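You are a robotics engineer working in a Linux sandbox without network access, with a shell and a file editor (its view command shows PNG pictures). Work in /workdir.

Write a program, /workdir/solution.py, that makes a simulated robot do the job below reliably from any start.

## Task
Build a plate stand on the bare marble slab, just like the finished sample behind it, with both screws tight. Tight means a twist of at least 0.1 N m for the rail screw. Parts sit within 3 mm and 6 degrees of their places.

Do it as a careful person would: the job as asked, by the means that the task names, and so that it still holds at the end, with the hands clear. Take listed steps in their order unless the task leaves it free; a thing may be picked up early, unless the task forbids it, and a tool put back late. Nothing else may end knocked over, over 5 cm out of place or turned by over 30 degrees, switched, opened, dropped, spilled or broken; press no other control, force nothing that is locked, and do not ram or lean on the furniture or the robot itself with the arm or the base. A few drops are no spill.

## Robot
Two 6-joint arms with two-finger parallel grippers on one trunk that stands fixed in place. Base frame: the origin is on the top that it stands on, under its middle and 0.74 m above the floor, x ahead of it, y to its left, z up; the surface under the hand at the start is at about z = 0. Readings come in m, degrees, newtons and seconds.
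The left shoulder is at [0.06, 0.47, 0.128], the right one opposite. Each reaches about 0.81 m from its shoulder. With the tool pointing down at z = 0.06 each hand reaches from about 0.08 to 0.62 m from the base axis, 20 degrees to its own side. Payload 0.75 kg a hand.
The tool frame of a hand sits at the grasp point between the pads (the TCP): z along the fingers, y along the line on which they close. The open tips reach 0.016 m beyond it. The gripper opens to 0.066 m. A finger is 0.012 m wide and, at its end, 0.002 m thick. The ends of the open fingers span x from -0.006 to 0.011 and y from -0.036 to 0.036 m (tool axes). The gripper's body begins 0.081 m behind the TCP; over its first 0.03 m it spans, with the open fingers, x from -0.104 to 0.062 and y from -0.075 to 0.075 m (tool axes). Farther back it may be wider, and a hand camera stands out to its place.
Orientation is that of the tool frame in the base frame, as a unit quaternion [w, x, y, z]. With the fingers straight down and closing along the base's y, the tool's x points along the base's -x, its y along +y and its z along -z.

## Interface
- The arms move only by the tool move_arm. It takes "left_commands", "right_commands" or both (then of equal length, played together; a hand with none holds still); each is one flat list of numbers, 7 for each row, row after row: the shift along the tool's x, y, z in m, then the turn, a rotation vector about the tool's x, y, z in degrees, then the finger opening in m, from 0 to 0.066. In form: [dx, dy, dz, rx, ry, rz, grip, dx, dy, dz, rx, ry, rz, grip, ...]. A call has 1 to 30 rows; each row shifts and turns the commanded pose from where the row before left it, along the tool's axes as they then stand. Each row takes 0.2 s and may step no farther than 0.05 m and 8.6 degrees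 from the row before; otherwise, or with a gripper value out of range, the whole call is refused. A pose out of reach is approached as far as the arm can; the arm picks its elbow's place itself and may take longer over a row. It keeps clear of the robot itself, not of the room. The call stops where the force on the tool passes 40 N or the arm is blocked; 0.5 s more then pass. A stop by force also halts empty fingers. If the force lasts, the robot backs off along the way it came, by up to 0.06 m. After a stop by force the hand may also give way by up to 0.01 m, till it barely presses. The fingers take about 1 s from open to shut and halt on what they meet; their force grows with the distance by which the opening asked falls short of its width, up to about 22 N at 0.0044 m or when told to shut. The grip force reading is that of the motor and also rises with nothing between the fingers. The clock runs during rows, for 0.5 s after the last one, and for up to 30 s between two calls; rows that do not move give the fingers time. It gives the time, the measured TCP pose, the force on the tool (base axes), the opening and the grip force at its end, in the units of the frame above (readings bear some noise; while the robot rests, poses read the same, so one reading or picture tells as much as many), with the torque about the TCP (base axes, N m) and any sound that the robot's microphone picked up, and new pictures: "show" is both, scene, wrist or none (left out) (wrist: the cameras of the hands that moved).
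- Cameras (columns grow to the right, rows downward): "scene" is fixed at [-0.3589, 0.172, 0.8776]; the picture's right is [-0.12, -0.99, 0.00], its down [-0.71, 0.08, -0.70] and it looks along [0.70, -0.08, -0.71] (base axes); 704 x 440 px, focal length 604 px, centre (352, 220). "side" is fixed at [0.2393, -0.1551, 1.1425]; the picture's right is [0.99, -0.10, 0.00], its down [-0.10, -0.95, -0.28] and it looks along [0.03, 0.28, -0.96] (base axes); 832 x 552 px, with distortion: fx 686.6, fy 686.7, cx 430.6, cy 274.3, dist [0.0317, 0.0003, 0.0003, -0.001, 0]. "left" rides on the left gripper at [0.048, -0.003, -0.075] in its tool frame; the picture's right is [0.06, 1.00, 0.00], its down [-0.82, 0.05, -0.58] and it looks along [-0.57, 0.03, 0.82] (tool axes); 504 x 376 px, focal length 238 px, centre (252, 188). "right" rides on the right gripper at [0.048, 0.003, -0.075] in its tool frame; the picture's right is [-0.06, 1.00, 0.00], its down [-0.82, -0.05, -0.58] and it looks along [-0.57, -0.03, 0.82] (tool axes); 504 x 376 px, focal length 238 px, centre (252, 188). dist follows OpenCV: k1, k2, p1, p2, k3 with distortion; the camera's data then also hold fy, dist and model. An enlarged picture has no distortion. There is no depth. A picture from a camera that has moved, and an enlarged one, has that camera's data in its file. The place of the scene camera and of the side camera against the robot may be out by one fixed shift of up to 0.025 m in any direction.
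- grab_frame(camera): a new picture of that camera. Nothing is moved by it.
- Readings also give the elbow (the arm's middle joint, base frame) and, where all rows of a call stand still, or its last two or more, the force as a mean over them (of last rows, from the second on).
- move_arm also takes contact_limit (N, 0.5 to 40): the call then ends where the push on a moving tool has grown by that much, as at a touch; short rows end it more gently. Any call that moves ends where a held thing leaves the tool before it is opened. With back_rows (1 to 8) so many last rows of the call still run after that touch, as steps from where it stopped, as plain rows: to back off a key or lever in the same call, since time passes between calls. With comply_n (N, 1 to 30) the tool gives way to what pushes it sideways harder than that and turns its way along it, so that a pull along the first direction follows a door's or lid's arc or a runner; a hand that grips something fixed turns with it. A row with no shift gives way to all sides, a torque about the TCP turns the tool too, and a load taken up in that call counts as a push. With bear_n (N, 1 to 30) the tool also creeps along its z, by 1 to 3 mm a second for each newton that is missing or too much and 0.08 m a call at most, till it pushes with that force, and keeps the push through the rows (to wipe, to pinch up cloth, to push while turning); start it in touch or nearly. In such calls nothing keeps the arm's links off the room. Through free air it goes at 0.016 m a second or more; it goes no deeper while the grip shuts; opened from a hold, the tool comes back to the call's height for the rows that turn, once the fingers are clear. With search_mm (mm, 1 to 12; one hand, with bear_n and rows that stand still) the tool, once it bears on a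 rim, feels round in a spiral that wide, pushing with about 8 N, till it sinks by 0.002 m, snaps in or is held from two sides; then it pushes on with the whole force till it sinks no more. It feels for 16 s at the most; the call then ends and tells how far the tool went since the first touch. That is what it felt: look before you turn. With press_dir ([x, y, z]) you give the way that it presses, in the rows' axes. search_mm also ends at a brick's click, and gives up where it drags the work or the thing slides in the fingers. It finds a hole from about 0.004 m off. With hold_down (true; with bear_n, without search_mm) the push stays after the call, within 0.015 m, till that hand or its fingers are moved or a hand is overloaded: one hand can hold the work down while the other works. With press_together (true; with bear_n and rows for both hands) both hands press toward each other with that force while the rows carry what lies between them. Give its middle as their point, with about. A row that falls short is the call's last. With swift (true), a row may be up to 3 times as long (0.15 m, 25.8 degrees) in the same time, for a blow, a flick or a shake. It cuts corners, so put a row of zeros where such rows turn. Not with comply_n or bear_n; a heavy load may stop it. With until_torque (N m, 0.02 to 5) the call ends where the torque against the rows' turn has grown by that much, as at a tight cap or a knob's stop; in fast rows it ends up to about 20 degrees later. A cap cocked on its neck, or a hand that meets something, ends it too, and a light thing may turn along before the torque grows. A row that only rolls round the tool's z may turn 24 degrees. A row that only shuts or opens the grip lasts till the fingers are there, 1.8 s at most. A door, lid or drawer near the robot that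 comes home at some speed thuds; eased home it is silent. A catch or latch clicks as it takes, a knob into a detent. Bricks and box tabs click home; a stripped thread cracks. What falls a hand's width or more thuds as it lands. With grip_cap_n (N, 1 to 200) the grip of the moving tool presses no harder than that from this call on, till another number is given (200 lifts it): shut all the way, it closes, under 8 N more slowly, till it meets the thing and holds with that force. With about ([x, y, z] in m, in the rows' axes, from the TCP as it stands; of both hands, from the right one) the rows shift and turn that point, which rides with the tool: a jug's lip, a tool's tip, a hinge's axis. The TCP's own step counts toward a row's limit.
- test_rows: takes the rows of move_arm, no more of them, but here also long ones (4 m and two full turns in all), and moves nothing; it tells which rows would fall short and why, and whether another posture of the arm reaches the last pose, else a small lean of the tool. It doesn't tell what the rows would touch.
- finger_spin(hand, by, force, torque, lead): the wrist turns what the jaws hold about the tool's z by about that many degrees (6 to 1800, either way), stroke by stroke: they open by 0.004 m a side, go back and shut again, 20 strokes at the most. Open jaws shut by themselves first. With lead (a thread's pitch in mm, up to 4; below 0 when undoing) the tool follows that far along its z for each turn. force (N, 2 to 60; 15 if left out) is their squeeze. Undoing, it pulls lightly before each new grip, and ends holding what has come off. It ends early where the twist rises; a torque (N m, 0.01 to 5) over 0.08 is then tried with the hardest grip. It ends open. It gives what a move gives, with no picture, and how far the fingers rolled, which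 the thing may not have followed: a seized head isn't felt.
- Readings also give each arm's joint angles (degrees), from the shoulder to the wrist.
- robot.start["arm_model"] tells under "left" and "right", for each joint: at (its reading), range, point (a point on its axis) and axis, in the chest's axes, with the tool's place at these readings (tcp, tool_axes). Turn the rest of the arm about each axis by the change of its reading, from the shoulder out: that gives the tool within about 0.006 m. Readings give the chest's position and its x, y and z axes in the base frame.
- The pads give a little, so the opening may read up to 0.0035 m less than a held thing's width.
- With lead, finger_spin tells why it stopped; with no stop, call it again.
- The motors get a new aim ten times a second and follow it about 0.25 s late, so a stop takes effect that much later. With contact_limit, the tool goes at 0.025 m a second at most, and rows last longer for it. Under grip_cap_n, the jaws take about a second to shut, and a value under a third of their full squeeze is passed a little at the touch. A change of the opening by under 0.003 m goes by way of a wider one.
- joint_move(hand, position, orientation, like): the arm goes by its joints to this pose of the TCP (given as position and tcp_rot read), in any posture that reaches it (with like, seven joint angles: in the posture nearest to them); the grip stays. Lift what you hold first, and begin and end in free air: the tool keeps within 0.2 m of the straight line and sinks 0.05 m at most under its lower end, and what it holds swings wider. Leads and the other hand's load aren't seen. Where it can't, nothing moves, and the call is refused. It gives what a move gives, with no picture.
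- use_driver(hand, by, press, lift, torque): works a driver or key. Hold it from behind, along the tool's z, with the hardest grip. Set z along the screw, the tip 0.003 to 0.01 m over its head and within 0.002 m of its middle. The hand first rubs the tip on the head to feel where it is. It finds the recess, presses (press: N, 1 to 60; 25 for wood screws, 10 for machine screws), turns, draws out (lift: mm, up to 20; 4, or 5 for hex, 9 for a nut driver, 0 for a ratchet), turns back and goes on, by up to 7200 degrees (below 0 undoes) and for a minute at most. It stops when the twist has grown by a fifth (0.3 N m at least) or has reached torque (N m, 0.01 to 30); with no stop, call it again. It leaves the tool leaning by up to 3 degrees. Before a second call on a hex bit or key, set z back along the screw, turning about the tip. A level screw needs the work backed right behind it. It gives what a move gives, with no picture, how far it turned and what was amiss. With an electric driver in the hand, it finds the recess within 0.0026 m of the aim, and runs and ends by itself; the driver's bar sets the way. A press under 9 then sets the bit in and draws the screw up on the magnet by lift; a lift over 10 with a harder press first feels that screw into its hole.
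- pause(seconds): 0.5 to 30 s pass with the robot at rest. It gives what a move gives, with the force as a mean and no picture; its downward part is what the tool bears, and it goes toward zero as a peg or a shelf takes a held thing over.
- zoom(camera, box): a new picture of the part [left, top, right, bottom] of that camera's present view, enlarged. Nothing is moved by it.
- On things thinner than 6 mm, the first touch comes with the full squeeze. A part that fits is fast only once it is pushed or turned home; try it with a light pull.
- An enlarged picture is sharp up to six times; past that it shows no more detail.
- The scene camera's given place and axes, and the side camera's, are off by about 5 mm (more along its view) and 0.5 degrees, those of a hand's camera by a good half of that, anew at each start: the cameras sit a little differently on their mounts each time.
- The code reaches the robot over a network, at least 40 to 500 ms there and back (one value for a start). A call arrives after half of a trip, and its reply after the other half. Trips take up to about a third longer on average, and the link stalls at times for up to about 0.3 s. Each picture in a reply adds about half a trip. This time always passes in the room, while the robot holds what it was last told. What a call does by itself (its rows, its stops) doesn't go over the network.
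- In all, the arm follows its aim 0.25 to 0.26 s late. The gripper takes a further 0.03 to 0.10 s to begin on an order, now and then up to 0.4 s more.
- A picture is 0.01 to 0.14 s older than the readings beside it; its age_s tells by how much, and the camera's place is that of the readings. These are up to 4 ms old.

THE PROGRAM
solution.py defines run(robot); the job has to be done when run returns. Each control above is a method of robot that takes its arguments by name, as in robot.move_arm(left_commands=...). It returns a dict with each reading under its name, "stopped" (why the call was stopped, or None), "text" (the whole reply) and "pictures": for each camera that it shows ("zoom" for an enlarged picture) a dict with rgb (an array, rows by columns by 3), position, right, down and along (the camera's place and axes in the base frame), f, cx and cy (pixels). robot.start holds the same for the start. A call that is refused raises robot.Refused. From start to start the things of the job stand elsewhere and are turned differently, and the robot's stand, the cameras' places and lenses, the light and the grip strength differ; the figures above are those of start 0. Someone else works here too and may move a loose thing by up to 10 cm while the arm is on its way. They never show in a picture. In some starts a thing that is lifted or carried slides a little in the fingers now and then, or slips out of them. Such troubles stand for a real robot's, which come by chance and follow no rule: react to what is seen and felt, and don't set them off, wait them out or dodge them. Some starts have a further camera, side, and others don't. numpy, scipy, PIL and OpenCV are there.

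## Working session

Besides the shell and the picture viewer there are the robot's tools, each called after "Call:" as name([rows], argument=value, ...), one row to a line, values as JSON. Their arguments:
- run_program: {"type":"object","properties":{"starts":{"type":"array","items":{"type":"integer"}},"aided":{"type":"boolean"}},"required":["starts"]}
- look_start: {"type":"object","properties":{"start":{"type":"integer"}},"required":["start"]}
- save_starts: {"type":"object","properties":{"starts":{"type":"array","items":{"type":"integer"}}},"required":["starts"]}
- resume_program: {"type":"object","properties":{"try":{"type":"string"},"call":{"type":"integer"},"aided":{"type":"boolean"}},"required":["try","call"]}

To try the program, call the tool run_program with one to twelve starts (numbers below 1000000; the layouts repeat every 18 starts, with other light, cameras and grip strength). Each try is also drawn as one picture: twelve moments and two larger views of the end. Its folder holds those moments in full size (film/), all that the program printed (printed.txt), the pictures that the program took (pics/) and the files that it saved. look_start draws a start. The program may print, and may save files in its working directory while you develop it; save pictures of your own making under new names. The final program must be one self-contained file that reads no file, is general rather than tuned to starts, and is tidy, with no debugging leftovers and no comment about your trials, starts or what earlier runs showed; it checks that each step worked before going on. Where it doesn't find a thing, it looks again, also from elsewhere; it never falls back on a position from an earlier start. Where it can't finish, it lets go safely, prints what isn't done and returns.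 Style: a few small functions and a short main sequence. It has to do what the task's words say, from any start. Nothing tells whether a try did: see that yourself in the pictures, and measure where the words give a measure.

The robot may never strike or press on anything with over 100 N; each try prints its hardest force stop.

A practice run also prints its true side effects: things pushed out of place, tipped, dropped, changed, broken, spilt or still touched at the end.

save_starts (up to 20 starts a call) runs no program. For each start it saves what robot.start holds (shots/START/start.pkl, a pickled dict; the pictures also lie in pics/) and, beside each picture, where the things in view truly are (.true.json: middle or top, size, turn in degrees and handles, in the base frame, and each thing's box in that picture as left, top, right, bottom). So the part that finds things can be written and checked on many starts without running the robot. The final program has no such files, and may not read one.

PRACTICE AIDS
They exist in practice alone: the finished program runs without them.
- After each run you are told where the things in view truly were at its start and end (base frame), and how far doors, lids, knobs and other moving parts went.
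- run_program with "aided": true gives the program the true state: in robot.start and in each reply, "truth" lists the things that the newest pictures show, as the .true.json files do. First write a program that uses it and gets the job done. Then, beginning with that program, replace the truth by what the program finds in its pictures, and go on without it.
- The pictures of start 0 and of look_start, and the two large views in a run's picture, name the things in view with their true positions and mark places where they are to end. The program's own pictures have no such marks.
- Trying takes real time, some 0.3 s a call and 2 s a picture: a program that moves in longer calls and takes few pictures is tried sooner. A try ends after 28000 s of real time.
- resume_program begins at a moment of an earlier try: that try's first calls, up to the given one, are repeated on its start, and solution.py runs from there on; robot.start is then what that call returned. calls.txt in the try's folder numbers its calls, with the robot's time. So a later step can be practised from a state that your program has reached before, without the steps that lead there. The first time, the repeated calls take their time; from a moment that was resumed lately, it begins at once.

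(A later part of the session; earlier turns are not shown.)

Call:
run_program(starts=[0,4,9], aided=true)

```text
start 0: the program ran to its end; ended at 424 s after 254 calls; force stops 0; side effects: dr screw0 is still touched; picture: runs/022_start0/film.png
truly, at the start (base frame, m): beech rail middle [0.41, 0.314, 0.01], turned 90.0 degrees; short peg middle [0.198, 0.403, 0.039], turned 104.0 degrees; short peg middle [0.207, 0.368, 0.039], turned 104.0 degrees; short peg middle [0.216, 0.333, 0.039], turned 104.0 degrees; short peg middle [0.224, 0.298, 0.039], turned 104.0 degrees; short peg middle [0.233, 0.264, 0.039], turned 104.0 degrees; beech rail middle [0.556, 0.374, 0.01], turned -83.0 degrees; long peg middle [0.245, 0.415, 0.059], turned 104.0 degrees; long peg middle [0.254, 0.38, 0.059], turned 104.0 degrees; long peg middle [0.262, 0.345, 0.059], turned 104.0 degrees; long peg middle [0.271, 0.31, 0.059], turned 104.0 degrees; long peg middle [0.28, 0.275, 0.059], turned 104.0 degrees; cutlery beaker middle [0.487, 0.129, 0.043], turned -62.0 degrees; rail screw middle [0.243, 0.225, 0.022], turned 104.0 degrees; rail screw middle [0.289, 0.236, 0.022], turned 104.0 degrees; filter bowl middle [0.36, -0.428, 0.08], turned -90.0 degrees
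truly, at the end (base frame, m): beech rail middle [0.307, 0.03, 0.028], turned 90.0 degrees; short peg middle [0.198, 0.404, 0.039], turned 104.0 degrees; short peg middle [0.207, 0.369, 0.039], turned 104.0 degrees; short peg middle [0.215, 0.334, 0.039], turned 104.0 degrees; short peg middle [0.224, 0.299, 0.039], turned 104.0 degrees; short peg middle [0.232, 0.265, 0.039], turned 104.0 degrees; beech rail middle [0.391, 0.031, 0.028], turned -90.0 degrees; long peg middle [0.245, 0.416, 0.059], turned 104.0 degrees; long peg middle [0.253, 0.381, 0.059], turned 104.0 degrees; long peg middle [0.262, 0.346, 0.059], turned 104.0 degrees; long peg middle [0.27, 0.311, 0.059], turned 104.0 degrees; long peg middle [0.279, 0.276, 0.059], turned 104.0 degrees; cutlery beaker middle [0.35, -0.121, 0.061], turned -76.0 degrees; rail screw middle [0.306, 0.135, 0.076], turned 62.0 degrees; rail screw middle [0.39, 0.135, 0.029], turned -64.0 degrees; filter bowl middle [0.36, -0.428, 0.08], turned -90.0 degrees
Trying again: the screw is not seen in the fingers
Trying again: the screw is not seen in the fingers
Trying again: the screw is not seen in its place
Trying again: the screw is not seen in the fingers
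Trying again: the screw is not seen in the fingers
Trying again: the screw is not seen in the fingers
Not done: the screw is not seen in the fingers
b2 r1 r1 !121 !128 !155 s1 !239 !244 !249 !254 | 254 calls 577 s

start 4: the program ran to its end; ended at 327 s after 184 calls; force stops 0; side effects: dr screw1 is still touched; picture: runs/022_start4/film.png
truly, at the start (base frame, m): beech rail middle [0.39, 0.305, 0.01], turned -90.0 degrees; short peg middle [0.283, 0.45, 0.039], turned 91.0 degrees; short peg middle [0.283, 0.414, 0.039], turned 91.0 degrees; short peg middle [0.284, 0.378, 0.039], turned 91.0 degrees; short peg middle [0.285, 0.342, 0.039], turned 91.0 degrees; short peg middle [0.286, 0.306, 0.039], turned 91.0 degrees; beech rail middle [0.515, 0.365, 0.01], turned 116.0 degrees; long peg middle [0.331, 0.452, 0.059], turned 91.0 degrees; long peg middle [0.331, 0.416, 0.059], turned 91.0 degrees; long peg middle [0.332, 0.38, 0.059], turned 91.0 degrees; long peg middle [0.333, 0.344, 0.059], turned 91.0 degrees; long peg middle [0.334, 0.308, 0.059], turned 91.0 degrees; cutlery beaker middle [0.491, 0.203, 0.043], turned 139.0 degrees; rail screw middle [0.287, 0.266, 0.022], turned 91.0 degrees; rail screw middle [0.335, 0.268, 0.022], turned 91.0 degrees; bare marble slab middle [0.35, 0.0, 0.016], turned -90.0 degrees
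truly, at the end (base frame, m): beech rail middle [0.308, 0.03, 0.028], turned 90.0 degrees; short peg middle [0.282, 0.451, 0.039], turned 91.0 degrees; short peg middle [0.283, 0.415, 0.039], turned 91.0 degrees; short peg middle [0.284, 0.379, 0.039], turned 91.0 degrees; short peg middle [0.284, 0.343, 0.039], turned 91.0 degrees; short peg middle [0.285, 0.307, 0.039], turned 91.0 degrees; beech rail middle [0.39, 0.03, 0.028], turned 91.0 degrees; long peg middle [0.33, 0.452, 0.059], turned 91.0 degrees; long peg middle [0.331, 0.416, 0.059], turned 91.0 degrees; long peg middle [0.332, 0.38, 0.059], turned 91.0 degrees; long peg middle [0.332, 0.344, 0.059], turned 91.0 degrees; long peg middle [0.333, 0.308, 0.059], turned 91.0 degrees; cutlery beaker middle [0.351, -0.121, 0.061], turned 108.0 degrees; rail screw middle [0.286, 0.267, 0.022], turned 91.0 degrees; rail screw middle [0.389, 0.135, 0.05], turned -89.0 degrees; bare marble slab middle [0.35, 0.0, 0.016], turned -90.0 degrees
Trying again: the screw is not seen in the fingers
Trying again: the screw is not seen in the fingers
Trying again: the screw is not seen in the fingers
Not done: the screw is not seen in the fingers
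b1 r1 r10 !164 !170 !177 !184 | 184 calls 431 s

start 9: the program ran to its end; ended at 439 s after 247 calls; force stops 0; side effects: dr screw1 is still touched; picture: runs/022_start9/film.png
truly, at the start (base frame, m): beech rail middle [0.312, 0.397, 0.01], turned -97.0 degrees; short peg middle [0.075, 0.361, 0.039], turned 91.0 degrees; short peg middle [0.075, 0.325, 0.039], turned 91.0 degrees; short peg middle [0.075, 0.289, 0.039], turned 91.0 degrees; short peg middle [0.076, 0.253, 0.039], turned 91.0 degrees; short peg middle [0.076, 0.217, 0.039], turned 91.0 degrees; beech rail middle [0.402, 0.431, 0.01], turned -92.0 degrees; long peg middle [0.123, 0.361, 0.059], turned 91.0 degrees; long peg middle [0.123, 0.325, 0.059], turned 91.0 degrees; long peg middle [0.123, 0.289, 0.059], turned 91.0 degrees; long peg middle [0.124, 0.253, 0.059], turned 91.0 degrees; long peg middle [0.124, 0.217, 0.059], turned 91.0 degrees; cutlery beaker middle [0.389, 0.232, 0.043], turned -122.0 degrees; rail screw middle [0.077, 0.177, 0.022], turned 91.0 degrees; rail screw middle [0.125, 0.177, 0.022], turned 91.0 degrees; filter bowl middle [0.26, -0.482, 0.08], turned 13.0 degrees
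truly, at the end (base frame, m): beech rail middle [0.207, 0.08, 0.028], turned -90.0 degrees; short peg middle [0.074, 0.361, 0.039], turned 91.0 degrees; short peg middle [0.075, 0.325, 0.039], turned 91.0 degrees; short peg middle [0.075, 0.289, 0.039], turned 91.0 degrees; short peg middle [0.076, 0.253, 0.039], turned 91.0 degrees; short peg middle [0.076, 0.217, 0.039], turned 91.0 degrees; beech rail middle [0.291, 0.082, 0.028], turned -90.0 degrees; long peg middle [0.122, 0.362, 0.059], turned 91.0 degrees; long peg middle [0.123, 0.326, 0.059], turned 91.0 degrees; long peg middle [0.123, 0.29, 0.059], turned 91.0 degrees; long peg middle [0.124, 0.254, 0.059], turned 91.0 degrees; long peg middle [0.124, 0.218, 0.059], turned 91.0 degrees; cutlery beaker middle [0.249, -0.07, 0.061], turned -165.0 degrees; rail screw middle [0.077, 0.178, 0.022], turned 91.0 degrees; rail screw middle [0.292, 0.186, 0.076], turned -65.0 degrees; bare marble slab middle [0.248, 0.051, 0.016], turned -89.0 degrees
Trying again: the screw is not seen in the fingers
Trying again: the screw is not seen in its place
Trying again: the screw is not seen in the fingers
Not done: the screw is not seen in the fingers
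b1 r15 r4 !207 !223 !243 !247 | 247 calls 618 s
```

```bash
cd /workdir; ls runs | tail -3
```

```text
022_start0
022_start4
022_start9
```

```bash
cd /workdir; sed -n '/mount screw 3/,$p' runs/022_start0/trace.txt | cut -c1-170 | head -75; echo; sed -n '/mount rail 1/,/mount rail 2/p' runs/022_start9/trace.txt | cut -c1-150 | head -36
```

```text
105 === mount screw 3
106    grip [0] q [ 46.7   3.8 122.   -0.   54.2 150.1]
109    refit block True 398 0.61 [-0.3 -0.9  1.1  0.1 -0.1 -0.2]
114    holding op 9.9 22.1
118    in hand 28 0.41 [-0.5 -1.  -1.2 -2.1  0.3  0. ] true [391. 134.] z[57. 89.] tilt 2 yaw -90.0
118    refit rail True 123 0.86 [ 0.3  0.   0.5 -0.   0.   0. ]
119      to [-0.  0. 27.] at [-0.2  0.1 26.9] F [-6.5, 6.5, -1.8] op 9.9
120      to [-0. -0. 17.] at [ 1.2 -0.9 17.9] F [0.9, -1.6, 3.6] op 9.9
121 TROUBLE in inspect : the screw is not seen in the fingers
125    in hand 30 0.52 [-0.2 -0.2 -0.8  0.4  0.2  0. ] true [392. 133.] z[60. 93.] tilt 2 yaw -90.0
125    refit rail True 125 0.87 [-0.1  0.2  0.7 -0.1 -0.   0.1]
126      to [-0. -0. 27.] at [ 0.8 -1.5 27.1] F [0.7, -1.3, 2.5] op 9.9
127      to [-0.  0. 17.] at [ 0.7 -0.9 18.6] F [1.6, -1.9, 2.8] op 9.9
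128 TROUBLE in inspect : the screw is not seen in the fingers
133    in hand 29 0.55 [-0.  -0.1  1.1 -1.4  0.1 -0. ] true [391. 135.] z[61. 93.] tilt 1 yaw -90.0
133    refit rail True 129 0.92 [-0.5 -0.1  0.4 -0.  -0.   0.1]
134      to [-0.  0. 27.] at [ 0.4  0.2 27.8] F [1.3, -0.3, 3.3] op 9.9
135      to [ 0.  0. 17.] at [ 1.2 -0.9 18.3] F [1.7, -0.5, 2.7] op 9.9
136    in hand 15 0.41 [ 0.1 -2.4 -0.2 -4.4  0.  -0. ] true [391. 134.] z[32. 65.] tilt 2 yaw -90.0
137      to [ 0.  0. 11.] at [ 0.5 -1.7 11.8] F [-6.2, 7.0, -0.7] op 9.9
138      to [-0.  0.  5.] at [ 0.3 -1.4  5.7] F [0.4, -2.0, 2.8] op 9.9
139      to [ 0.  0. -1.] at [ 1.3 -0.9 -0.3] F [0.4, -0.9, 4.3] op 9.9
139    lower True -0.3
145    refit rail True 196 0.90 [ 0.4 -0.3  0.4 -0.  -0.  -0.1]
145    sight True 25 0.51 [ 0.7  0.   0.4 -0.   0.5  0. ] true [392. 134.] z[16. 48.] tilt 0 yaw -90.0
149    seize True [-0.6  0.8 17.3] op 9.7 Fz 3.4
150    roll (300, 24) q5 -153 Tz 0.04 Fz 4.6 op 9.7
155    refit rail True 201 0.92 [-0.1  0.1  0.4 -0.  -0.   0.1]
155    sight False 22 0.45 [ 0.   0.  -0.4  0.   0.   0. ] true [392. 134.] z[15. 47.] tilt 0 yaw -29.0
155 TROUBLE in check : the screw is not seen in its place
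162    seize True [ 1.3  1.1 17.2] op 9.9 Fz 7.0
163    roll (300, 24) q5 -153 Tz -0.01 Fz 5.2 op 9.9
167    refit rail True 200 0.92 [-0.6  0.6  0.4  0.  -0.   0.2]
167    sight True 27 0.73 [ 0.8 -0.1 -1.5  0.1  0.5  0. ] true [391. 134.] z[14. 46.] tilt 0 yaw 32.0
171    seize True [ 1.2  0.9 17.1] op 9.7 Fz 2.9
172    ! move_arm stopped in row 13 (left hand): the torque grew by the amount asked; the commanded pose is now the measured one F [-0.3, -0.8, 1.0]
172    roll (300, 24) q5 -148 Tz -0.1 Fz 1.0 op 9.7
178    refit rail True 186 0.86 [-0.8 -0.4  0.5 -0.1 -0.   0.2]
178    sight True 27 0.73 [ 0.5  0.3 -2.7 -0.1  0.7 -0. ] true [390. 135.] z[13. 45.] tilt 0 yaw 98.0
182    seize True [ 3.5 -0.7 16.2] op 9.9 Fz 8.1
183    ! move_arm stopped in row 10 (left hand): the torque grew by the amount asked; the commanded pose is now the measured one F [0.9, -1.9, 1.6]
183    roll (36, 4, 0.004) q5 -17 Tz -0.1 Fz 1.6 op 9.9
188    refit rail True 204 0.94 [-0.   0.3  0.5 -0.   0.  -0.1]
188    sight True 20 0.54 [ 0.3  0.1 -3.4 -0.1  0.3 -0. ] true [390. 135.] z[13. 45.] tilt 0 yaw 66.0
191    seize True [ 3.8 -0.6 16.3] op 9.9 Fz 2.9
192    roll (36, 4, 0.004) q5 -19 Tz 0.05 Fz 6.3 op 9.9
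196    refit rail True 201 0.92 [ 0.5 -0.2  0.5 -0.  -0.  -0.4]
196    sight True 23 0.62 [-0.4 -0.2 -4.3  0.2 -0.2 -0. ] true [390. 135.] z[13. 45.] tilt 0 yaw 32.0
199    seize True [ 4.5 -0.1 16.2] op 9.9 Fz 6.0
200    ! move_arm stopped in row 10 (left hand): the torque grew by the amount asked; the commanded pose is now the measured one F [1.0, -1.8, 2.3]
200    roll (36, 4, 0.004) q5 -13 Tz -0.1 Fz 2.3 op 9.9
205    refit rail True 198 0.91 [ 0.4 -0.1  0.5 -0.1  0.  -0.1]
205    sight True 26 0.70 [-0.6 -0.3 -4.6  0.3 -0.5  0. ] true [390. 135.] z[13. 45.] tilt 0 yaw 3.0
208    seize True [ 4.   0.1 16.3] op 9.9 Fz 10.8
209    roll (36, 4, 0.004) q5 -19 Tz 0.12 Fz 9.2 op 9.9
213    refit rail True 197 0.90 [-0.1  0.3  0.6  0.  -0.  -0.1]
213    sight True 18 0.86 [-0.7 -0.2 -4.6  0.2 -0.5  0. ] true [390. 135.] z[13. 45.] tilt 0 yaw -31.0
216    seize True [ 3.7  0.3 16. ] op 9.9 Fz 8.0
217    ! move_arm stopped in row 10 (left hand): the torque grew by the amount asked; the commanded pose is now the measured one F [2.0, -1.7, 2.3]
217    roll (36, 4, 0.004) q5 -17 Tz -0.07 Fz 2.3 op 9.9
222    refit rail True 201 0.92 [ 0.1 -0.2  0.5 -0.  -0.   0. ]
222    sight True 19 0.90 [-0.7 -0.4 -5.2  0.3 -0.4  0. ] true [390. 135.] z[13. 45.] tilt 0 yaw -64.0
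222 === mount screw 4
223    grip [0] q [ 55.    1.6 124.6  -0.1  53.8   8.3]
227    refit block True 153 0.67 [-0.7  1.1  0.5 -0.   0.1 -0. ]
232    holding op 9.9 21.6
236    in hand 28 0.41 [-0.4 -0.8 -1.  -1.7  0.2  0. ] true [308. 134.] z[60. 93.] tilt 2 yaw 60.0
236    refit rail True 123 0.88 [-0.8  0.3 -0.  -0.1 -0.   0.5]
237      to [-0. -0. 27.] at [-1.2  0.1 25.3] F [0.2, -0.6, 2.6] op 9.9
238      to [-0.  0. 17.] at [-0.1 -3.  20.8] F [0.9, -2.6, 10.5] op 9.9
239 TROUBLE in inspect : the screw is not seen in the fingers
244 TROUBLE in inspect : the screw is not seen in the fingers
249 TROUBLE in inspect : the screw is not seen in the fingers
254 TROUBLE in inspect : the screw is not seen in the fingers

55 === mount rail 1
56    grip [0] q [  -1.1   11.6  118.2   15.4   51.6 -101.4]
60    refit rail True 149 0.89 [-0.1 -0.1  0.6 -0.  -0.   0.1]
62    refit rail True 148 0.89 [-0.1  0.   0.5 -0.  -0.  -0.1]
67    holding op 21.6 33.4
71    in hand 119 0.81 [-0.1  0.  -0.1  0.1 -0.   0.1] true [294.  77.] z[54. 75.] tilt 0 yaw -90.0
71    refit slab True 33 0.94 [ 0.3 -0.1 -0.1 -0.  -0.  -0. ]
72      to [ 0.  0. 19.] at [ 0.8 -0.3 21. ] F [1.2, -2.1, 2.9] op 21.6
73      to [0. 0. 9.] at [ 0.7 -0.7 10.9] F [1.8, 0.6, 3.7] op 21.6
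74    in hand 133 0.90 [ 0.  -0.3 -0.1 -2.  -0.  -0.1] true [293.  79.] z[23. 52.] tilt 2 yaw -90.0
74    lower False 14.1
76    in hand 128 0.87 [-0.  -0.   0.  -0.1 -0.   0. ] true [293.  79.] z[36. 66.] tilt 2 yaw -90.0
76    refit slab False 25 0.89 [-0.3  0.1  0.   0.   0.   0.1]
77      to [-0.  0. 19.] at [ 1.  -0.2 19.2] F [-3.8, 7.1, -0.6] op 21.6
78      to [-0.  0.  9.] at [ 1.1 -1.5 11.3] F [2.3, -2.4, 3.1] op 21.6
79    in hand 137 0.93 [-0.  -0.4 -0.2 -2.5  0.   0.2] true [292.  80.] z[21. 52.] tilt 3 yaw -90.0
79    lower False 14.0
81    in hand 122 0.83 [-0.   0.   0.1 -0.1 -0.   0. ] true [291.  80.] z[35. 66.] tilt 3 yaw -90.0
81    refit slab False 24 0.89 [-0.3 -0.1  0.2 -0.   0.   0.1]
82      to [ 0.  -0.4 19. ] at [-0.3 -1.1 18.3] F [-5.2, 7.2, -1.9] op 21.6
83      to [ 0.  -0.4  9. ] at [ 0.8 -2.1 12.3] F [0.3, -0.6, 4.1] op 21.6
84    in hand 130 0.88 [ 0.  -0.2 -0.1 -1.4  0.  -0.1] true [293.  78.] z[25. 53.] tilt 2 yaw -90.0
84    lower False 14.5
86    in hand 126 0.85 [ 0.  -0.1 -0.1 -0.5 -0.   0. ] true [293.  79.] z[39. 68.] tilt 2 yaw -90.0
86    refit slab True 26 0.90 [-0.4 -0.3  0.1 -0.  -0.   0. ]
87      to [ 0.3  0.4 19. ] at [ 0.6  0.8 21.5] F [-3.3, 6.8, -1.2] op 21.6
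88      to [0.3 0.4 9. ] at [ 1.2 -0.4 10.2] F [1.5, -1.2, 4.2] op 21.6
89    in hand 130 0.89 [ 0.  -0.3 -0.2 -2.3 -0.  -0.1] true [293.  79.] z[22. 52.] tilt 2 yaw -90.0
89    lower False 13.8
91    in hand 124 0.86 [ 0.   0.   0.  -0.1 -0.   0. ] true [293.  79.] z[38. 67.] tilt 2 yaw -90.0
91    refit slab True 27 0.90 [-0.1 -0.2  0.1 -0.  -0.   0.1]
92      to [-0.7 -0.1 19. ] at [-0.1  0.4 18.2] F [-4.3, 8.7, -2.2] op 21.6
93      to [-0.7 -0.1  9. ] at [ 0.3 -0.5 11.6] F [1.2, -1.1, 4.6] op 21.6
94    in hand 130 0.90 [-0.  -0.2 -0.1 -1.6 -0.  -0. ] true [292.  79.] z[24. 52.] tilt 2 yaw -90.0
94    lower False 14.0
96    in hand 120 0.83 [ 0.  -0.1 -0.1 -0.2 -0.   0. ] true [292.  80.] z[40. 69.] tilt 2 yaw -90.0
```

```bash
cd /workdir; ls; wc -l src/*; cat tmp/build.sh; cat src/a_base.py src/b_vision.py
```

```text
__pycache__
old
pics
runs
shots
solution.py
src
start0
tmp
  283 src/a_base.py
  213 src/b_vision.py
  141 src/c_things.py
  106 src/d_motion.py
  118 src/e_survey.py
  228 src/f_job.py
 1089 total
#!/bin/bash
cd /workdir; cat src/[a-y]_*.py "$@" > solution.py; python3 -m py_compile solution.py
"""Builds the plate stand with the left arm, guided by that hand's camera."""
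from copy import copy
from types import SimpleNamespace

import cv2
import numpy as np
from numpy.linalg import inv, norm
from scipy.ndimage import map_coordinates
from scipy.optimize import least_squares
from scipy.spatial import cKDTree
from scipy.spatial.transform import Rotation

# Sizes in m. Poses are 4 x 4 matrices; the frame of a part lies in the middle of its underside.
OPEN, PAD, TIP = 0.066, 0.004, 0.016
SLAB = np.array([0.15, 0.31, 0.018])
RAIL = np.array([0.022, 0.23, 0.02])
RAIL_X, RAIL_Y, RAIL_END = (-0.042, 0.042), 0.03, 0.104
PEG_HOLES = np.arange(-2, 3) * 0.038
RING_Y = -0.1213


class Trouble(Exception):
    """A step did not work."""


# ---------------------------------------------------------------- geometry

def pose(position=(0, 0, 0), rotation=np.eye(3)):
    matrix = np.eye(4)
    matrix[:3, :3], matrix[:3, 3] = rotation, position
    return matrix


def shift(x=0.0, y=0.0, z=0.0):
    return pose((x, y, z))


def turn(axis, angle):
    """A rotation by an angle in radians about axis 0, 1 or 2."""
    i, j = (axis + 1) % 3, (axis + 2) % 3
    matrix = np.eye(4)
    matrix[i, i] = matrix[j, j] = np.cos(angle)
    matrix[j, i], matrix[i, j] = np.sin(angle), -np.sin(angle)
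    return matrix


def from_vector(vector):
    return pose(vector[:3], Rotation.from_rotvec(vector[3:]).as_matrix())


def to_vector(matrix):
    return np.r_[matrix[:3, 3], Rotation.from_matrix(matrix[:3, :3]).as_rotvec()]


def apply(matrix, points):
    return np.asarray(points) @ matrix[:3, :3].T + matrix[:3, 3]


def heading(matrix):
    return np.arctan2(matrix[1, 0], matrix[0, 0])


def on_table(x, y, yaw):
    return shift(x, y) @ turn(2, yaw)


def tool_pose(position, yaw, pitch=0.0, roll=0.0):
    """Fingers down, facing yaw, their tips swung that way by pitch (degrees)."""
    yaw, pitch, roll = np.radians([yaw, pitch, roll])
    return pose(position) @ turn(2, yaw) @ turn(1, -pitch) @ turn(0, roll) @ turn(1, np.pi)


# ---------------------------------------------------------------- arm

SHOULDER = np.array([0.06, 0.47, 0.1279])
UPPER_ARM, FOREARM, HAND = np.array([0.05955, 0, 0.3]), 0.3, 0.1998
JOINT_LOW = np.radians([-170, -98, 22, -170, 12, -168])
JOINT_HIGH = np.radians([170, 66, 172, 170, 121, 168])


def link_frames(q):
    base = pose(SHOULDER) @ turn(2, -q[0])
    upper = base @ turn(1, q[1])
    elbow = upper @ pose(UPPER_ARM) @ turn(1, q[2] - np.pi / 2)
    forearm = elbow @ shift(FOREARM) @ turn(0, -q[3])
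    wrist = forearm @ turn(1, q[4])
    tool = wrist @ turn(0, -q[5]) @ shift(HAND) @ turn(1, np.pi / 2)
    return base, upper, elbow, forearm, wrist, tool


def forward(q):
    return link_frames(q)[-1]


def joint_axes(q):
    frames = link_frames(q)
    axes = [sign * f[:3, k] for f, k, sign in zip(frames, (2, 1, 1, 0, 1, 2), (-1, 1, 1, -1, 1, -1))]
    return np.array(axes), np.array([f[:3, 3] for f in frames])


def inverse(tool):
    """The joint angles for a tool pose, or None where it is out of reach."""
    x, y, z = tool[:3, 3] - HAND * tool[:3, 2] - SHOULDER
    span, upper = norm([x, y, z]), norm(UPPER_ARM)
    if not 0.05 < span < upper + FOREARM:
        return None
    crank = np.arctan2(UPPER_ARM[0], UPPER_ARM[2])
    q0 = -np.arctan2(y, x)
    q1 = np.arctan2(np.hypot(x, y), z) - np.arccos((upper**2 + span**2 - FOREARM**2) / (2 * upper * span)) - crank
    q2 = crank + np.pi - np.arccos((upper**2 + FOREARM**2 - span**2) / (2 * upper * FOREARM))
    w = turn(1, np.pi / 2 - q1 - q2) @ turn(2, q0) @ tool @ turn(1, -np.pi / 2)
    q = np.array([q0, q1, q2, -np.arctan2(w[1, 0], -w[2, 0]), np.arccos(w[0, 0]), -np.arctan2(w[0, 1], w[0, 2])])
    return q if np.all((JOINT_LOW < q) & (q < JOINT_HIGH)) else None


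def joint_lag(q):
    """How far each joint hangs behind its aim under gravity, and how far more friction holds it."""
    axes, points = joint_axes(q)
    masses = ((0.8, (points[1] + points[2]) / 2, 1), (0.8, (points[2] + points[3]) / 2, 2),
              (0.9, 0.55 * points[3] + 0.45 * points[5], 5))
    torque = sum(m * (np.cross(c - points, [0, 0, -9.8]) * axes).sum(1) * (np.arange(6) <= last)
                 for m, c, last in masses)
    sag = -np.radians([0, 0.145, 0.14, 0.5, 0.5, 0]) * torque
    return sag, np.radians([0.2, 0.17 + 0.085 * abs(torque[1]), 0.5, 0.2, 0.3, 0.18])


def read_tool(reply, hand="left"):
    w, x, y, z = reply[hand + "_tcp_rot"]
    return pose(reply[hand + "_position"], Rotation.from_quat([x, y, z, w]).as_matrix())


def read_joints(reply):
    """The joint angles, sharpened by the finer reading of the tool's pose."""
    q = np.radians(np.delete(reply["left_joint angles"], 2))
    axes, points = joint_axes(q)
    read, reckoned = read_tool(reply), forward(q)
    slopes = np.vstack([np.cross(axes, points[5] - points).T, axes.T, np.eye(6)])
    error = np.r_[read[:3, 3] - reckoned[:3, 3], to_vector(read @ inv(reckoned))[3:], np.zeros(6)]
    weight = 1 / np.repeat([1e-4, 7e-4, 5e-4, 5e-4], 3)
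    return q + np.linalg.lstsq(slopes * weight[:, None], error * weight, rcond=None)[0]


def row(start, end, grip):
    step = to_vector(inv(start) @ end)
    return [*map(float, step[:3]), *map(float, np.degrees(step[3:])), float(grip)]


class Arm:
    """The left arm. Its poses are true ones: the readings, corrected by the calibrated joint offsets."""

    def __init__(self, robot):
        self.robot, self.stand, self.offsets, self.grip = robot, np.eye(4), np.zeros(6), OPEN
        self.trim = np.zeros((2, 6))
        self.take(robot.start)
        picture = robot.start["pictures"]["left"]
        axes = Rotation.from_matrix(np.array([picture[k] for k in ("right", "down", "along")]).T)
        self.mount = inv(forward(self.q)) @ pose(picture["position"], axes.as_matrix())
        self.anchor()

    def take(self, reply):
        self.reply, self.q, self.opening = reply, read_joints(reply), reply["left_opening"]

    def tool_at(self, q):
        return self.stand @ forward(q + self.offsets)

    @property
    def pose(self):
        return self.tool_at(self.q)

    def joints(self, tool):
        q = inverse(inv(self.stand) @ tool)
        if q is None:
            raise Trouble("a pose is out of reach")
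        return q - self.offsets

    def rows(self, aims):
        chain = [forward(q) for q in [self.aim, *aims]]
        return [value for a, b in zip(chain, chain[1:]) for value in row(a, b, self.grip)]

    def send(self, rows, **options):
        """Gives why the rows ended early, or None."""
        self.take(self.robot.move_arm(left_commands=rows, **options))
        why = self.reply["stopped"] or ("out of reach" if "out of reach" in self.reply["text"] else None)
        if why:
            self.aim, self.anchored = self.q + joint_lag(self.q)[0], False
        return why

    def play(self, aims, **options):
        """Sends the motors through a list of joint aims."""
        for first in range(0, len(aims), 30):
            rows, self.aim = self.rows(aims[first:first + 30]), aims[first:first + 30][-1]
            why = self.send(rows, **options)
            if why:
                raise Trouble("the arm was stopped: " + why)

    def anchor(self):
        """Tells the motors an absolute aim, here in free air, so that later rows start from a known pose."""
        self.aim, self.anchored = self.q + joint_lag(self.q)[0], True
        tool = forward(self.aim)
        x, y, z, w = map(float, Rotation.from_matrix(tool[:3, :3]).as_quat())
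        self.take(self.robot.joint_move(hand="left", position=tool[:3, 3].tolist(), orientation=[w, x, y, z],
                                        like=self.reply["left_joint angles"]))

    def follow(self, tools, pace=1.0, free=True):
        """Moves through tool poses, making up for sag and friction; what is left over in free air is learned."""
        aims, before = [self.aim], self.q
        for q in map(self.joints, tools):
            sag, friction = joint_lag(q)
            way = np.clip((q - before) / np.radians(0.1), -1, 1)
            blend = np.array([1 - way, 1 + way]) / 2
            aims.append(q + sag + friction * way + (blend * self.trim).sum(0))
            before = q
        self.play(timed(aims, pace))
        if free and self.anchored:
            self.trim += 0.25 * blend * np.clip(q - self.q, -0.01, 0.01)

    def move(self, tool, pace=1.0, free=True):
        self.follow(straight(self.pose, tool), pace, free)

    def sweep(self, start, end):
        """Poses on the way from one to another, with the joints turning evenly."""
        start, end = self.joints(start), self.joints(end)
        return [self.tool_at(q) for q in np.linspace(start, end, int(np.degrees(abs(end - start).max()) / 3) + 3)]

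    def can_reach(self, tools):
        """Whether the robot's own body lets the hand go to the first pose and on through the others."""
        way = self.sweep(self.pose, tools[0])
        aims = [self.joints(tool) for tool in way[1::len(way) // 12 + 1] + list(tools)]
        return "every row is in reach" in self.robot.test_rows(left_commands=self.rows(aims))["text"]

    def roll(self, angle, step, x=0.0, **options):
        """Rolls the hand clockwise by an angle (degrees), round a line that lies x off its axis."""
        count = int(abs(angle) / step) + 1
        self.aim = inverse(forward(self.aim) @ shift(x) @ turn(2, np.radians(angle)) @ shift(-x))
        if x:
            options["about"] = [x, 0, 0]
        return self.send([0, 0, 0, 0, 0, float(angle / count), self.grip] * count, **options)

    def miss(self, tool, point):
        return apply(self.pose, point) - apply(tool, point)

    def fingers(self, grip):
        self.grip = grip
        self.play([self.aim] * 2)

    def look(self):
        self.play([self.aim], show="wrist")
        return View(self, self.reply["pictures"]["left"])


def straight(start, end):
    """Poses along the straight line from one pose to another."""
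    step = to_vector(inv(start) @ end)
    count = int(max(norm(step[:3]) / 0.02, norm(step[3:]) / 0.1)) + 1
    return [start @ from_vector(step * k / count) for k in range(1, count + 1)]


def timed(aims, pace):
    """Resamples a joint path into rows that start and end gently."""
    tools = [forward(q) for q in aims]
    steps = np.array([to_vector(inv(a) @ b) for a, b in zip(tools, tools[1:])])
    cost = np.maximum(norm(steps[:, :3], axis=1) / 0.042, norm(steps[:, 3:], axis=1) / np.radians(7.2)) / pace
    along = np.r_[0, np.cumsum(cost + 1e-6)]
    count = int(along[-1]) + 3
    speed = np.minimum(np.minimum(np.arange(1, count + 1), np.arange(count, 0, -1)), 3)
    while along[-1] * speed.max() > speed.sum():
        speed = np.insert(speed, len(speed) // 2, 3)
    marks = np.cumsum(speed) / speed.sum() * along[-1]
    return list(np.array([np.interp(marks, along, joint) for joint in np.array(aims).T]).T)


def park_right_arm(robot):
    """Takes the right hand to its own side."""
    reply = robot.start
    for _ in range(4):
        tool = read_tool(reply, "right")
        if tool[1, 3] < -0.35:
            return
        path = [tool, *straight(tool, pose((0.33, -0.45, 0.25), tool[:3, :3]))][:31]
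        reply = robot.move_arm(right_commands=[value for a, b in zip(path, path[1:]) for value in row(a, b, OPEN)])
    raise Trouble("the right hand is in the way")


# ---------------------------------------------------------------- pictures

LIGHT, DARK, WARM, COLD, OTHER = (1, 0), (-1, 0), (0, 1), (0, -1), (0, 0)
AREA, CELL = (-0.08, -0.2, 0.7, 0.68), 0.002
FINGER_HULL = np.array([(x, y, z) for xs, ys, z in (((-0.002, 0.011), (-0.0005, 0.003), 0.016),
                                                   ((0.022,), (0.001, 0.09), -0.042),
                                                   ((-0.025,), (0.001, 0.09), -0.07)) for x in xs for y in ys])


class View:
    """A picture of the hand's camera: its brightness, its warmth and what the fingers leave clear."""

    def __init__(self, arm, picture):
        self.arm, self.q, self.f = arm, arm.q, picture["f"]
        self.centre = np.array([picture["cx"], picture["cy"]]) - 0.5
        light = cv2.GaussianBlur((np.float32(picture["rgb"]) / 255) ** 2.2, (0, 0), 0.7)
        self.bright, self.warm = light.mean(2), light[..., 0] - light[..., 2]
        self.clear = cv2.erode(np.ones(self.bright.shape, np.uint8), np.ones((5, 5)), borderValue=0)
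        finger = FINGER_HULL + [0, arm.opening / 2, 0]
        self.clear = self.without(apply(arm.pose, finger * [1, side, 1]) for side in (-1, 1)).clear

    def without(self, bodies):
        """The same view, with all blanked out that these bodies of points may hide."""
        view, hidden = copy(self), np.zeros_like(self.clear)
        for points in (apply(inv(self.camera), body) for body in bodies):
            if (points[:, 2] > 0).any():
                cv2.fillConvexPoly(hidden, cv2.convexHull(np.int32(self.pixels(points))), 1)
        view.clear = self.clear & (1 - cv2.dilate(hidden, np.ones((5, 5))))
        return view

    @property
    def camera(self):
        return self.arm.tool_at(self.q) @ self.arm.mount

    def pixels(self, points):
        return points[..., :2] / np.maximum(points[..., 2:], 0.002) * self.f + self.centre


def edge(points, along, outward, outside):
    """Edge samples: place, direction, outward direction, and how the outside differs from the inside."""
    return np.hstack([np.broadcast_to(part, (len(points), np.shape(part)[-1]))
                      for part in (points, along, outward, outside)])


def line(start, end, outward, outside, step=0.004):
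    way = np.subtract(end, start)
    count = max(2, int(norm(way) / step))
    return edge(start + (np.arange(count)[:, None] + 0.5) / count * way, way / norm(way), outward, outside)


def circle(centre, radius, outside, count=16):
    angle = np.arange(count) * 2 * np.pi / count
    outward = np.c_[np.cos(angle), np.sin(angle), 0 * angle]
    return edge(centre + radius * outward, np.cross([0, 0, 1], outward), outward, outside)


def facing(edges, eye, sign=1):
    """The samples on the side toward the eye, or with sign -1 away from it."""
    sight = eye - edges[:, :3]
    return edges[sign * (sight * edges[:, 6:9]).sum(1) > 0]


def rectangle(size, z, outside):
    a, b = size[0] / 2, size[1] / 2
    return np.vstack([line((-a, s * b, z), (a, s * b, z), (0, s, 0), outside) for s in (-1, 1)]
                     + [line((s * a, -b, z), (s * a, b, z), (s, 0, 0), outside) for s in (-1, 1)])


def cylinder(eye, radius, low, high, outside, bevel=0.0, step=0.003):
    """The outline of an upright cylinder, as the eye sees it."""
    angle = np.arctan2(eye[1], eye[0]) + np.array([-1, 1]) * np.arccos(min(radius / norm(eye[:2]), 1))
    sides = [line(radius * n + (0, 0, low + bevel), radius * n + (0, 0, high - bevel), n, outside, step)
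             for n in np.c_[np.cos(angle), np.sin(angle), [0, 0]]]
    count = max(24, int(6 * radius / step))
    ends = [facing(circle((0, 0, z), radius - bevel / 4, outside, count), eye, sign * np.sign(eye[2] - z))
            for z, sign in ((low + 0.4 * bevel, 1), (high - 0.4 * bevel, -1))]
    return np.vstack(sides + ends)


def moved(model, place):
    """An edge model that stands at a place in another frame."""
    def edges(eye):
        samples = model(apply(inv(place), eye))
        return edge(apply(place, samples[:, :3]), samples[:, 3:6] @ place[:3, :3].T,
                    samples[:, 6:9] @ place[:3, :3].T, samples[:, 9:])
    return edges


def above(model, place, z):
    """What is left of an edge model that stands at a place, above the level z there."""
    def edges(eye):
        samples = model(eye)
        return samples[apply(place, samples[:, :3])[:, 2] > z + 0.001]
    return edges


def find_edges(view, placed, edges, reach):
    """Looks for each edge sample across its direction, within reach pixels."""
    at = view.pixels(apply(placed, edges[:, :3]))
    along, outward = (view.pixels(apply(placed, edges[:, :3] + 1e-4 * edges[:, k:k + 3])) - at for k in (3, 6))
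    normal = along[:, ::-1] * [1, -1] / (norm(along, axis=1, keepdims=True) + 1e-9)
    normal *= np.sign((normal * outward).sum(1, keepdims=True))
    offsets = np.arange(-reach - 1, reach + 1.01, 0.5)
    probes = (at[:, None] + offsets[:, None] * normal[:, None]).transpose(2, 0, 1)[::-1]
    clear = map_coordinates(view.clear, probes, order=0) > 0
    bright, warm = (map_coordinates(channel, probes, order=1) for channel in (view.bright, view.warm))
    brighter, warmer = ((c[:, 2:] - c[:, :-2]) / (bright.mean(1, keepdims=True) + 0.01) for c in (bright, warm))
    slope = np.where(edges[:, 9:].any(1, keepdims=True), edges[:, 9:10] * brighter + edges[:, 10:] * warmer,
                     np.hypot(brighter, warmer)) * (clear[:, 2:] & clear[:, :-2])
    best = np.argmax(slope[:, 1:-1] * np.exp(-0.5 * (offsets[2:-2] / reach) ** 2), axis=1) + 1
    before, peak, after = (slope[np.arange(len(best)), best + k] for k in (-1, 0, 1))
    visible = clear[:, len(offsets) // 2]
    found = visible & (peak > 0.06) & (peak >= np.maximum(before, after)) & (before * after != 0)
    offset = offsets[best + 1] + 0.25 * (before - after) / np.minimum(before - 2 * peak + after, -1e-9)
    return visible, found, at + offset[:, None] * normal, normal


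class Fit:
    """The pose of an edge model in a view, fitted from a guess that is good to spread (m and radians)."""

    def __init__(self, view, model, guess, spread, reaches=(8, 5, 3, 2, 2)):
        origin, prior = inv(view.camera) @ guess, np.diag(1 / np.square([*spread, 0.2]))
        self.view, self.placed, glare = view, origin, 0.0
        for reach in reaches:
            edges = model(inv(self.placed)[:3, 3])
            visible, found, seen, normal = find_edges(view, self.placed, edges, reach)
            points, side, seen, normal = edges[found, :3], np.sign(edges[found, 9:].sum(1)), seen[found], normal[found]
            for scale in np.maximum(reach / np.array([2, 4, 6]), 0.4):
                local = apply(self.placed, points)
                error = ((view.pixels(local) - seen) * normal).sum(1) + glare * side
                pull = np.c_[normal, -(normal * local[:, :2]).sum(1) / local[:, 2]] * view.f / local[:, 2:]
                pull = pull @ self.placed[:3, :3]
                slopes = np.c_[pull, np.cross(points, pull), side]
                weight = 0.5 / (scale * (1 + (error / scale) ** 2)) ** 2
                stiffness = slopes.T @ (slopes * weight[:, None]) + prior
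                push = slopes.T @ (weight * error) + prior @ [*to_vector(inv(origin) @ self.placed), glare]
                step = -np.linalg.solve(stiffness, push)
                self.placed, glare = self.placed @ from_vector(step[:6]), glare + step[6]
        self.doubt, self.glare = inv(stiffness)[:6, :6], glare
        self.count = int((abs(error) < 1).sum())
        self.share = self.count / max(visible.sum(), 1)

    @property
    def pose(self):
        return self.view.camera @ self.placed


def plan(view, channel, z, area, cell):
    """A picture redrawn as a map of the level z over area (x0, y0, x1, y1), and where that map is valid."""
    to_camera = inv(view.camera) @ np.array([[cell, 0, area[0]], [0, cell, area[1]], [0, 0, z], [0, 0, 1]])
    lens = np.array([[view.f, 0, view.centre[0]], [0, view.f, view.centre[1]], [0, 0, 1]])
    size = tuple(int(round((area[k + 2] - area[k]) / cell)) for k in (0, 1))
    drawn, valid = (cv2.warpPerspective(np.float32(layer), lens @ to_camera[:3], size,
                                        flags=cv2.INTER_LINEAR | cv2.WARP_INVERSE_MAP)
                    for layer in (channel, view.clear))
    return drawn, np.float32(valid > 0.99)


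def correlate(image, kernel):
    return cv2.filter2D(image, -1, np.float32(kernel), borderType=cv2.BORDER_CONSTANT)


def kernel_grid(radius, cell, yaw):
    """The coordinates, in the frame of a part turned by yaw, of the cells round it."""
    y, x = np.mgrid[-int(radius / cell):int(radius / cell) + 1, -int(radius / cell):int(radius / cell) + 1] * cell
    return x * np.cos(yaw) + y * np.sin(yaw), y * np.cos(yaw) - x * np.sin(yaw)


def patch_mean(drawn, valid, patch):
    """At each place of a map, its mean under a patch, and the share of the patch that is valid."""
    cover = correlate(valid, patch / patch.sum())
    return correlate(drawn * valid, patch / patch.sum()) / np.maximum(cover, 0.3), cover


def peaks(scores, yaws, area, cell, count, apart):
    """The best places in a stack of score maps, one map for each yaw: (score, pose)."""
    best, which, found = np.max(scores, 0), np.argmax(scores, 0), []
    for _ in range(count):
        j, i = np.unravel_index(np.argmax(best), best.shape)
        found.append((best[j, i], on_table(area[0] + i * cell, area[1] + j * cell, yaws[which[j, i]])))
        cv2.circle(best, (int(i), int(j)), int(apart / cell), -9, -1)
    return found


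def spot_map(views, z, radius, outside):
    """How much each place on the level z looks like a disc that differs so from what is round it."""
    x, y = kernel_grid(radius + 0.006, CELL, 0)
    distance, sector = np.hypot(x, y), np.round(np.arctan2(y, x) / (np.pi / 4)) % 4
    around = abs(distance - radius - 0.003) < 0.0025
    patches = [distance < radius - 0.0005] + [around & (sector == k) for k in range(4)]
    total, weights = 0, 0.05
    for view in views:
        channel = outside[0] * np.log(view.bright + 0.01) + outside[1] * view.warm / (view.bright + 0.01)
        drawn, valid = plan(view, channel, z, AREA, CELL)
        means, seen = np.moveaxis([patch_mean(drawn, valid, patch) for patch in patches], 1, 0)
        weight = np.clip(2 * seen.min(0) - 0.8, 0, 1)
        contrast = 0.75 * means[1:].min(0) + 0.25 * means[1:].mean(0) - means[0]
        total, weights = total + weight * np.tanh(2 * contrast), weights + weight
    return np.float32(total / weights)


def spot(views, marks, yaws, count=6):
    """Likely poses of a thing that shows as discs: (x, y, z, radius, outside)."""
    maps = {kind: spot_map(views, *kind) for kind in {mark[2:] for mark in marks}}
    scores = []
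    for yaw in yaws:
        steps = apply(turn(2, yaw), [(*mark[:2], 0) for mark in marks])[:, :2] / CELL
        layers = [cv2.warpAffine(maps[mark[2:]], np.c_[np.eye(2), -step], maps[mark[2:]].shape[::-1])
                  for mark, step in zip(marks, steps)]
        scores.append(np.mean(layers, 0) - 0.5 * np.std(layers, 0))
    return peaks(scores, yaws, AREA, CELL, count, 0.012)
```

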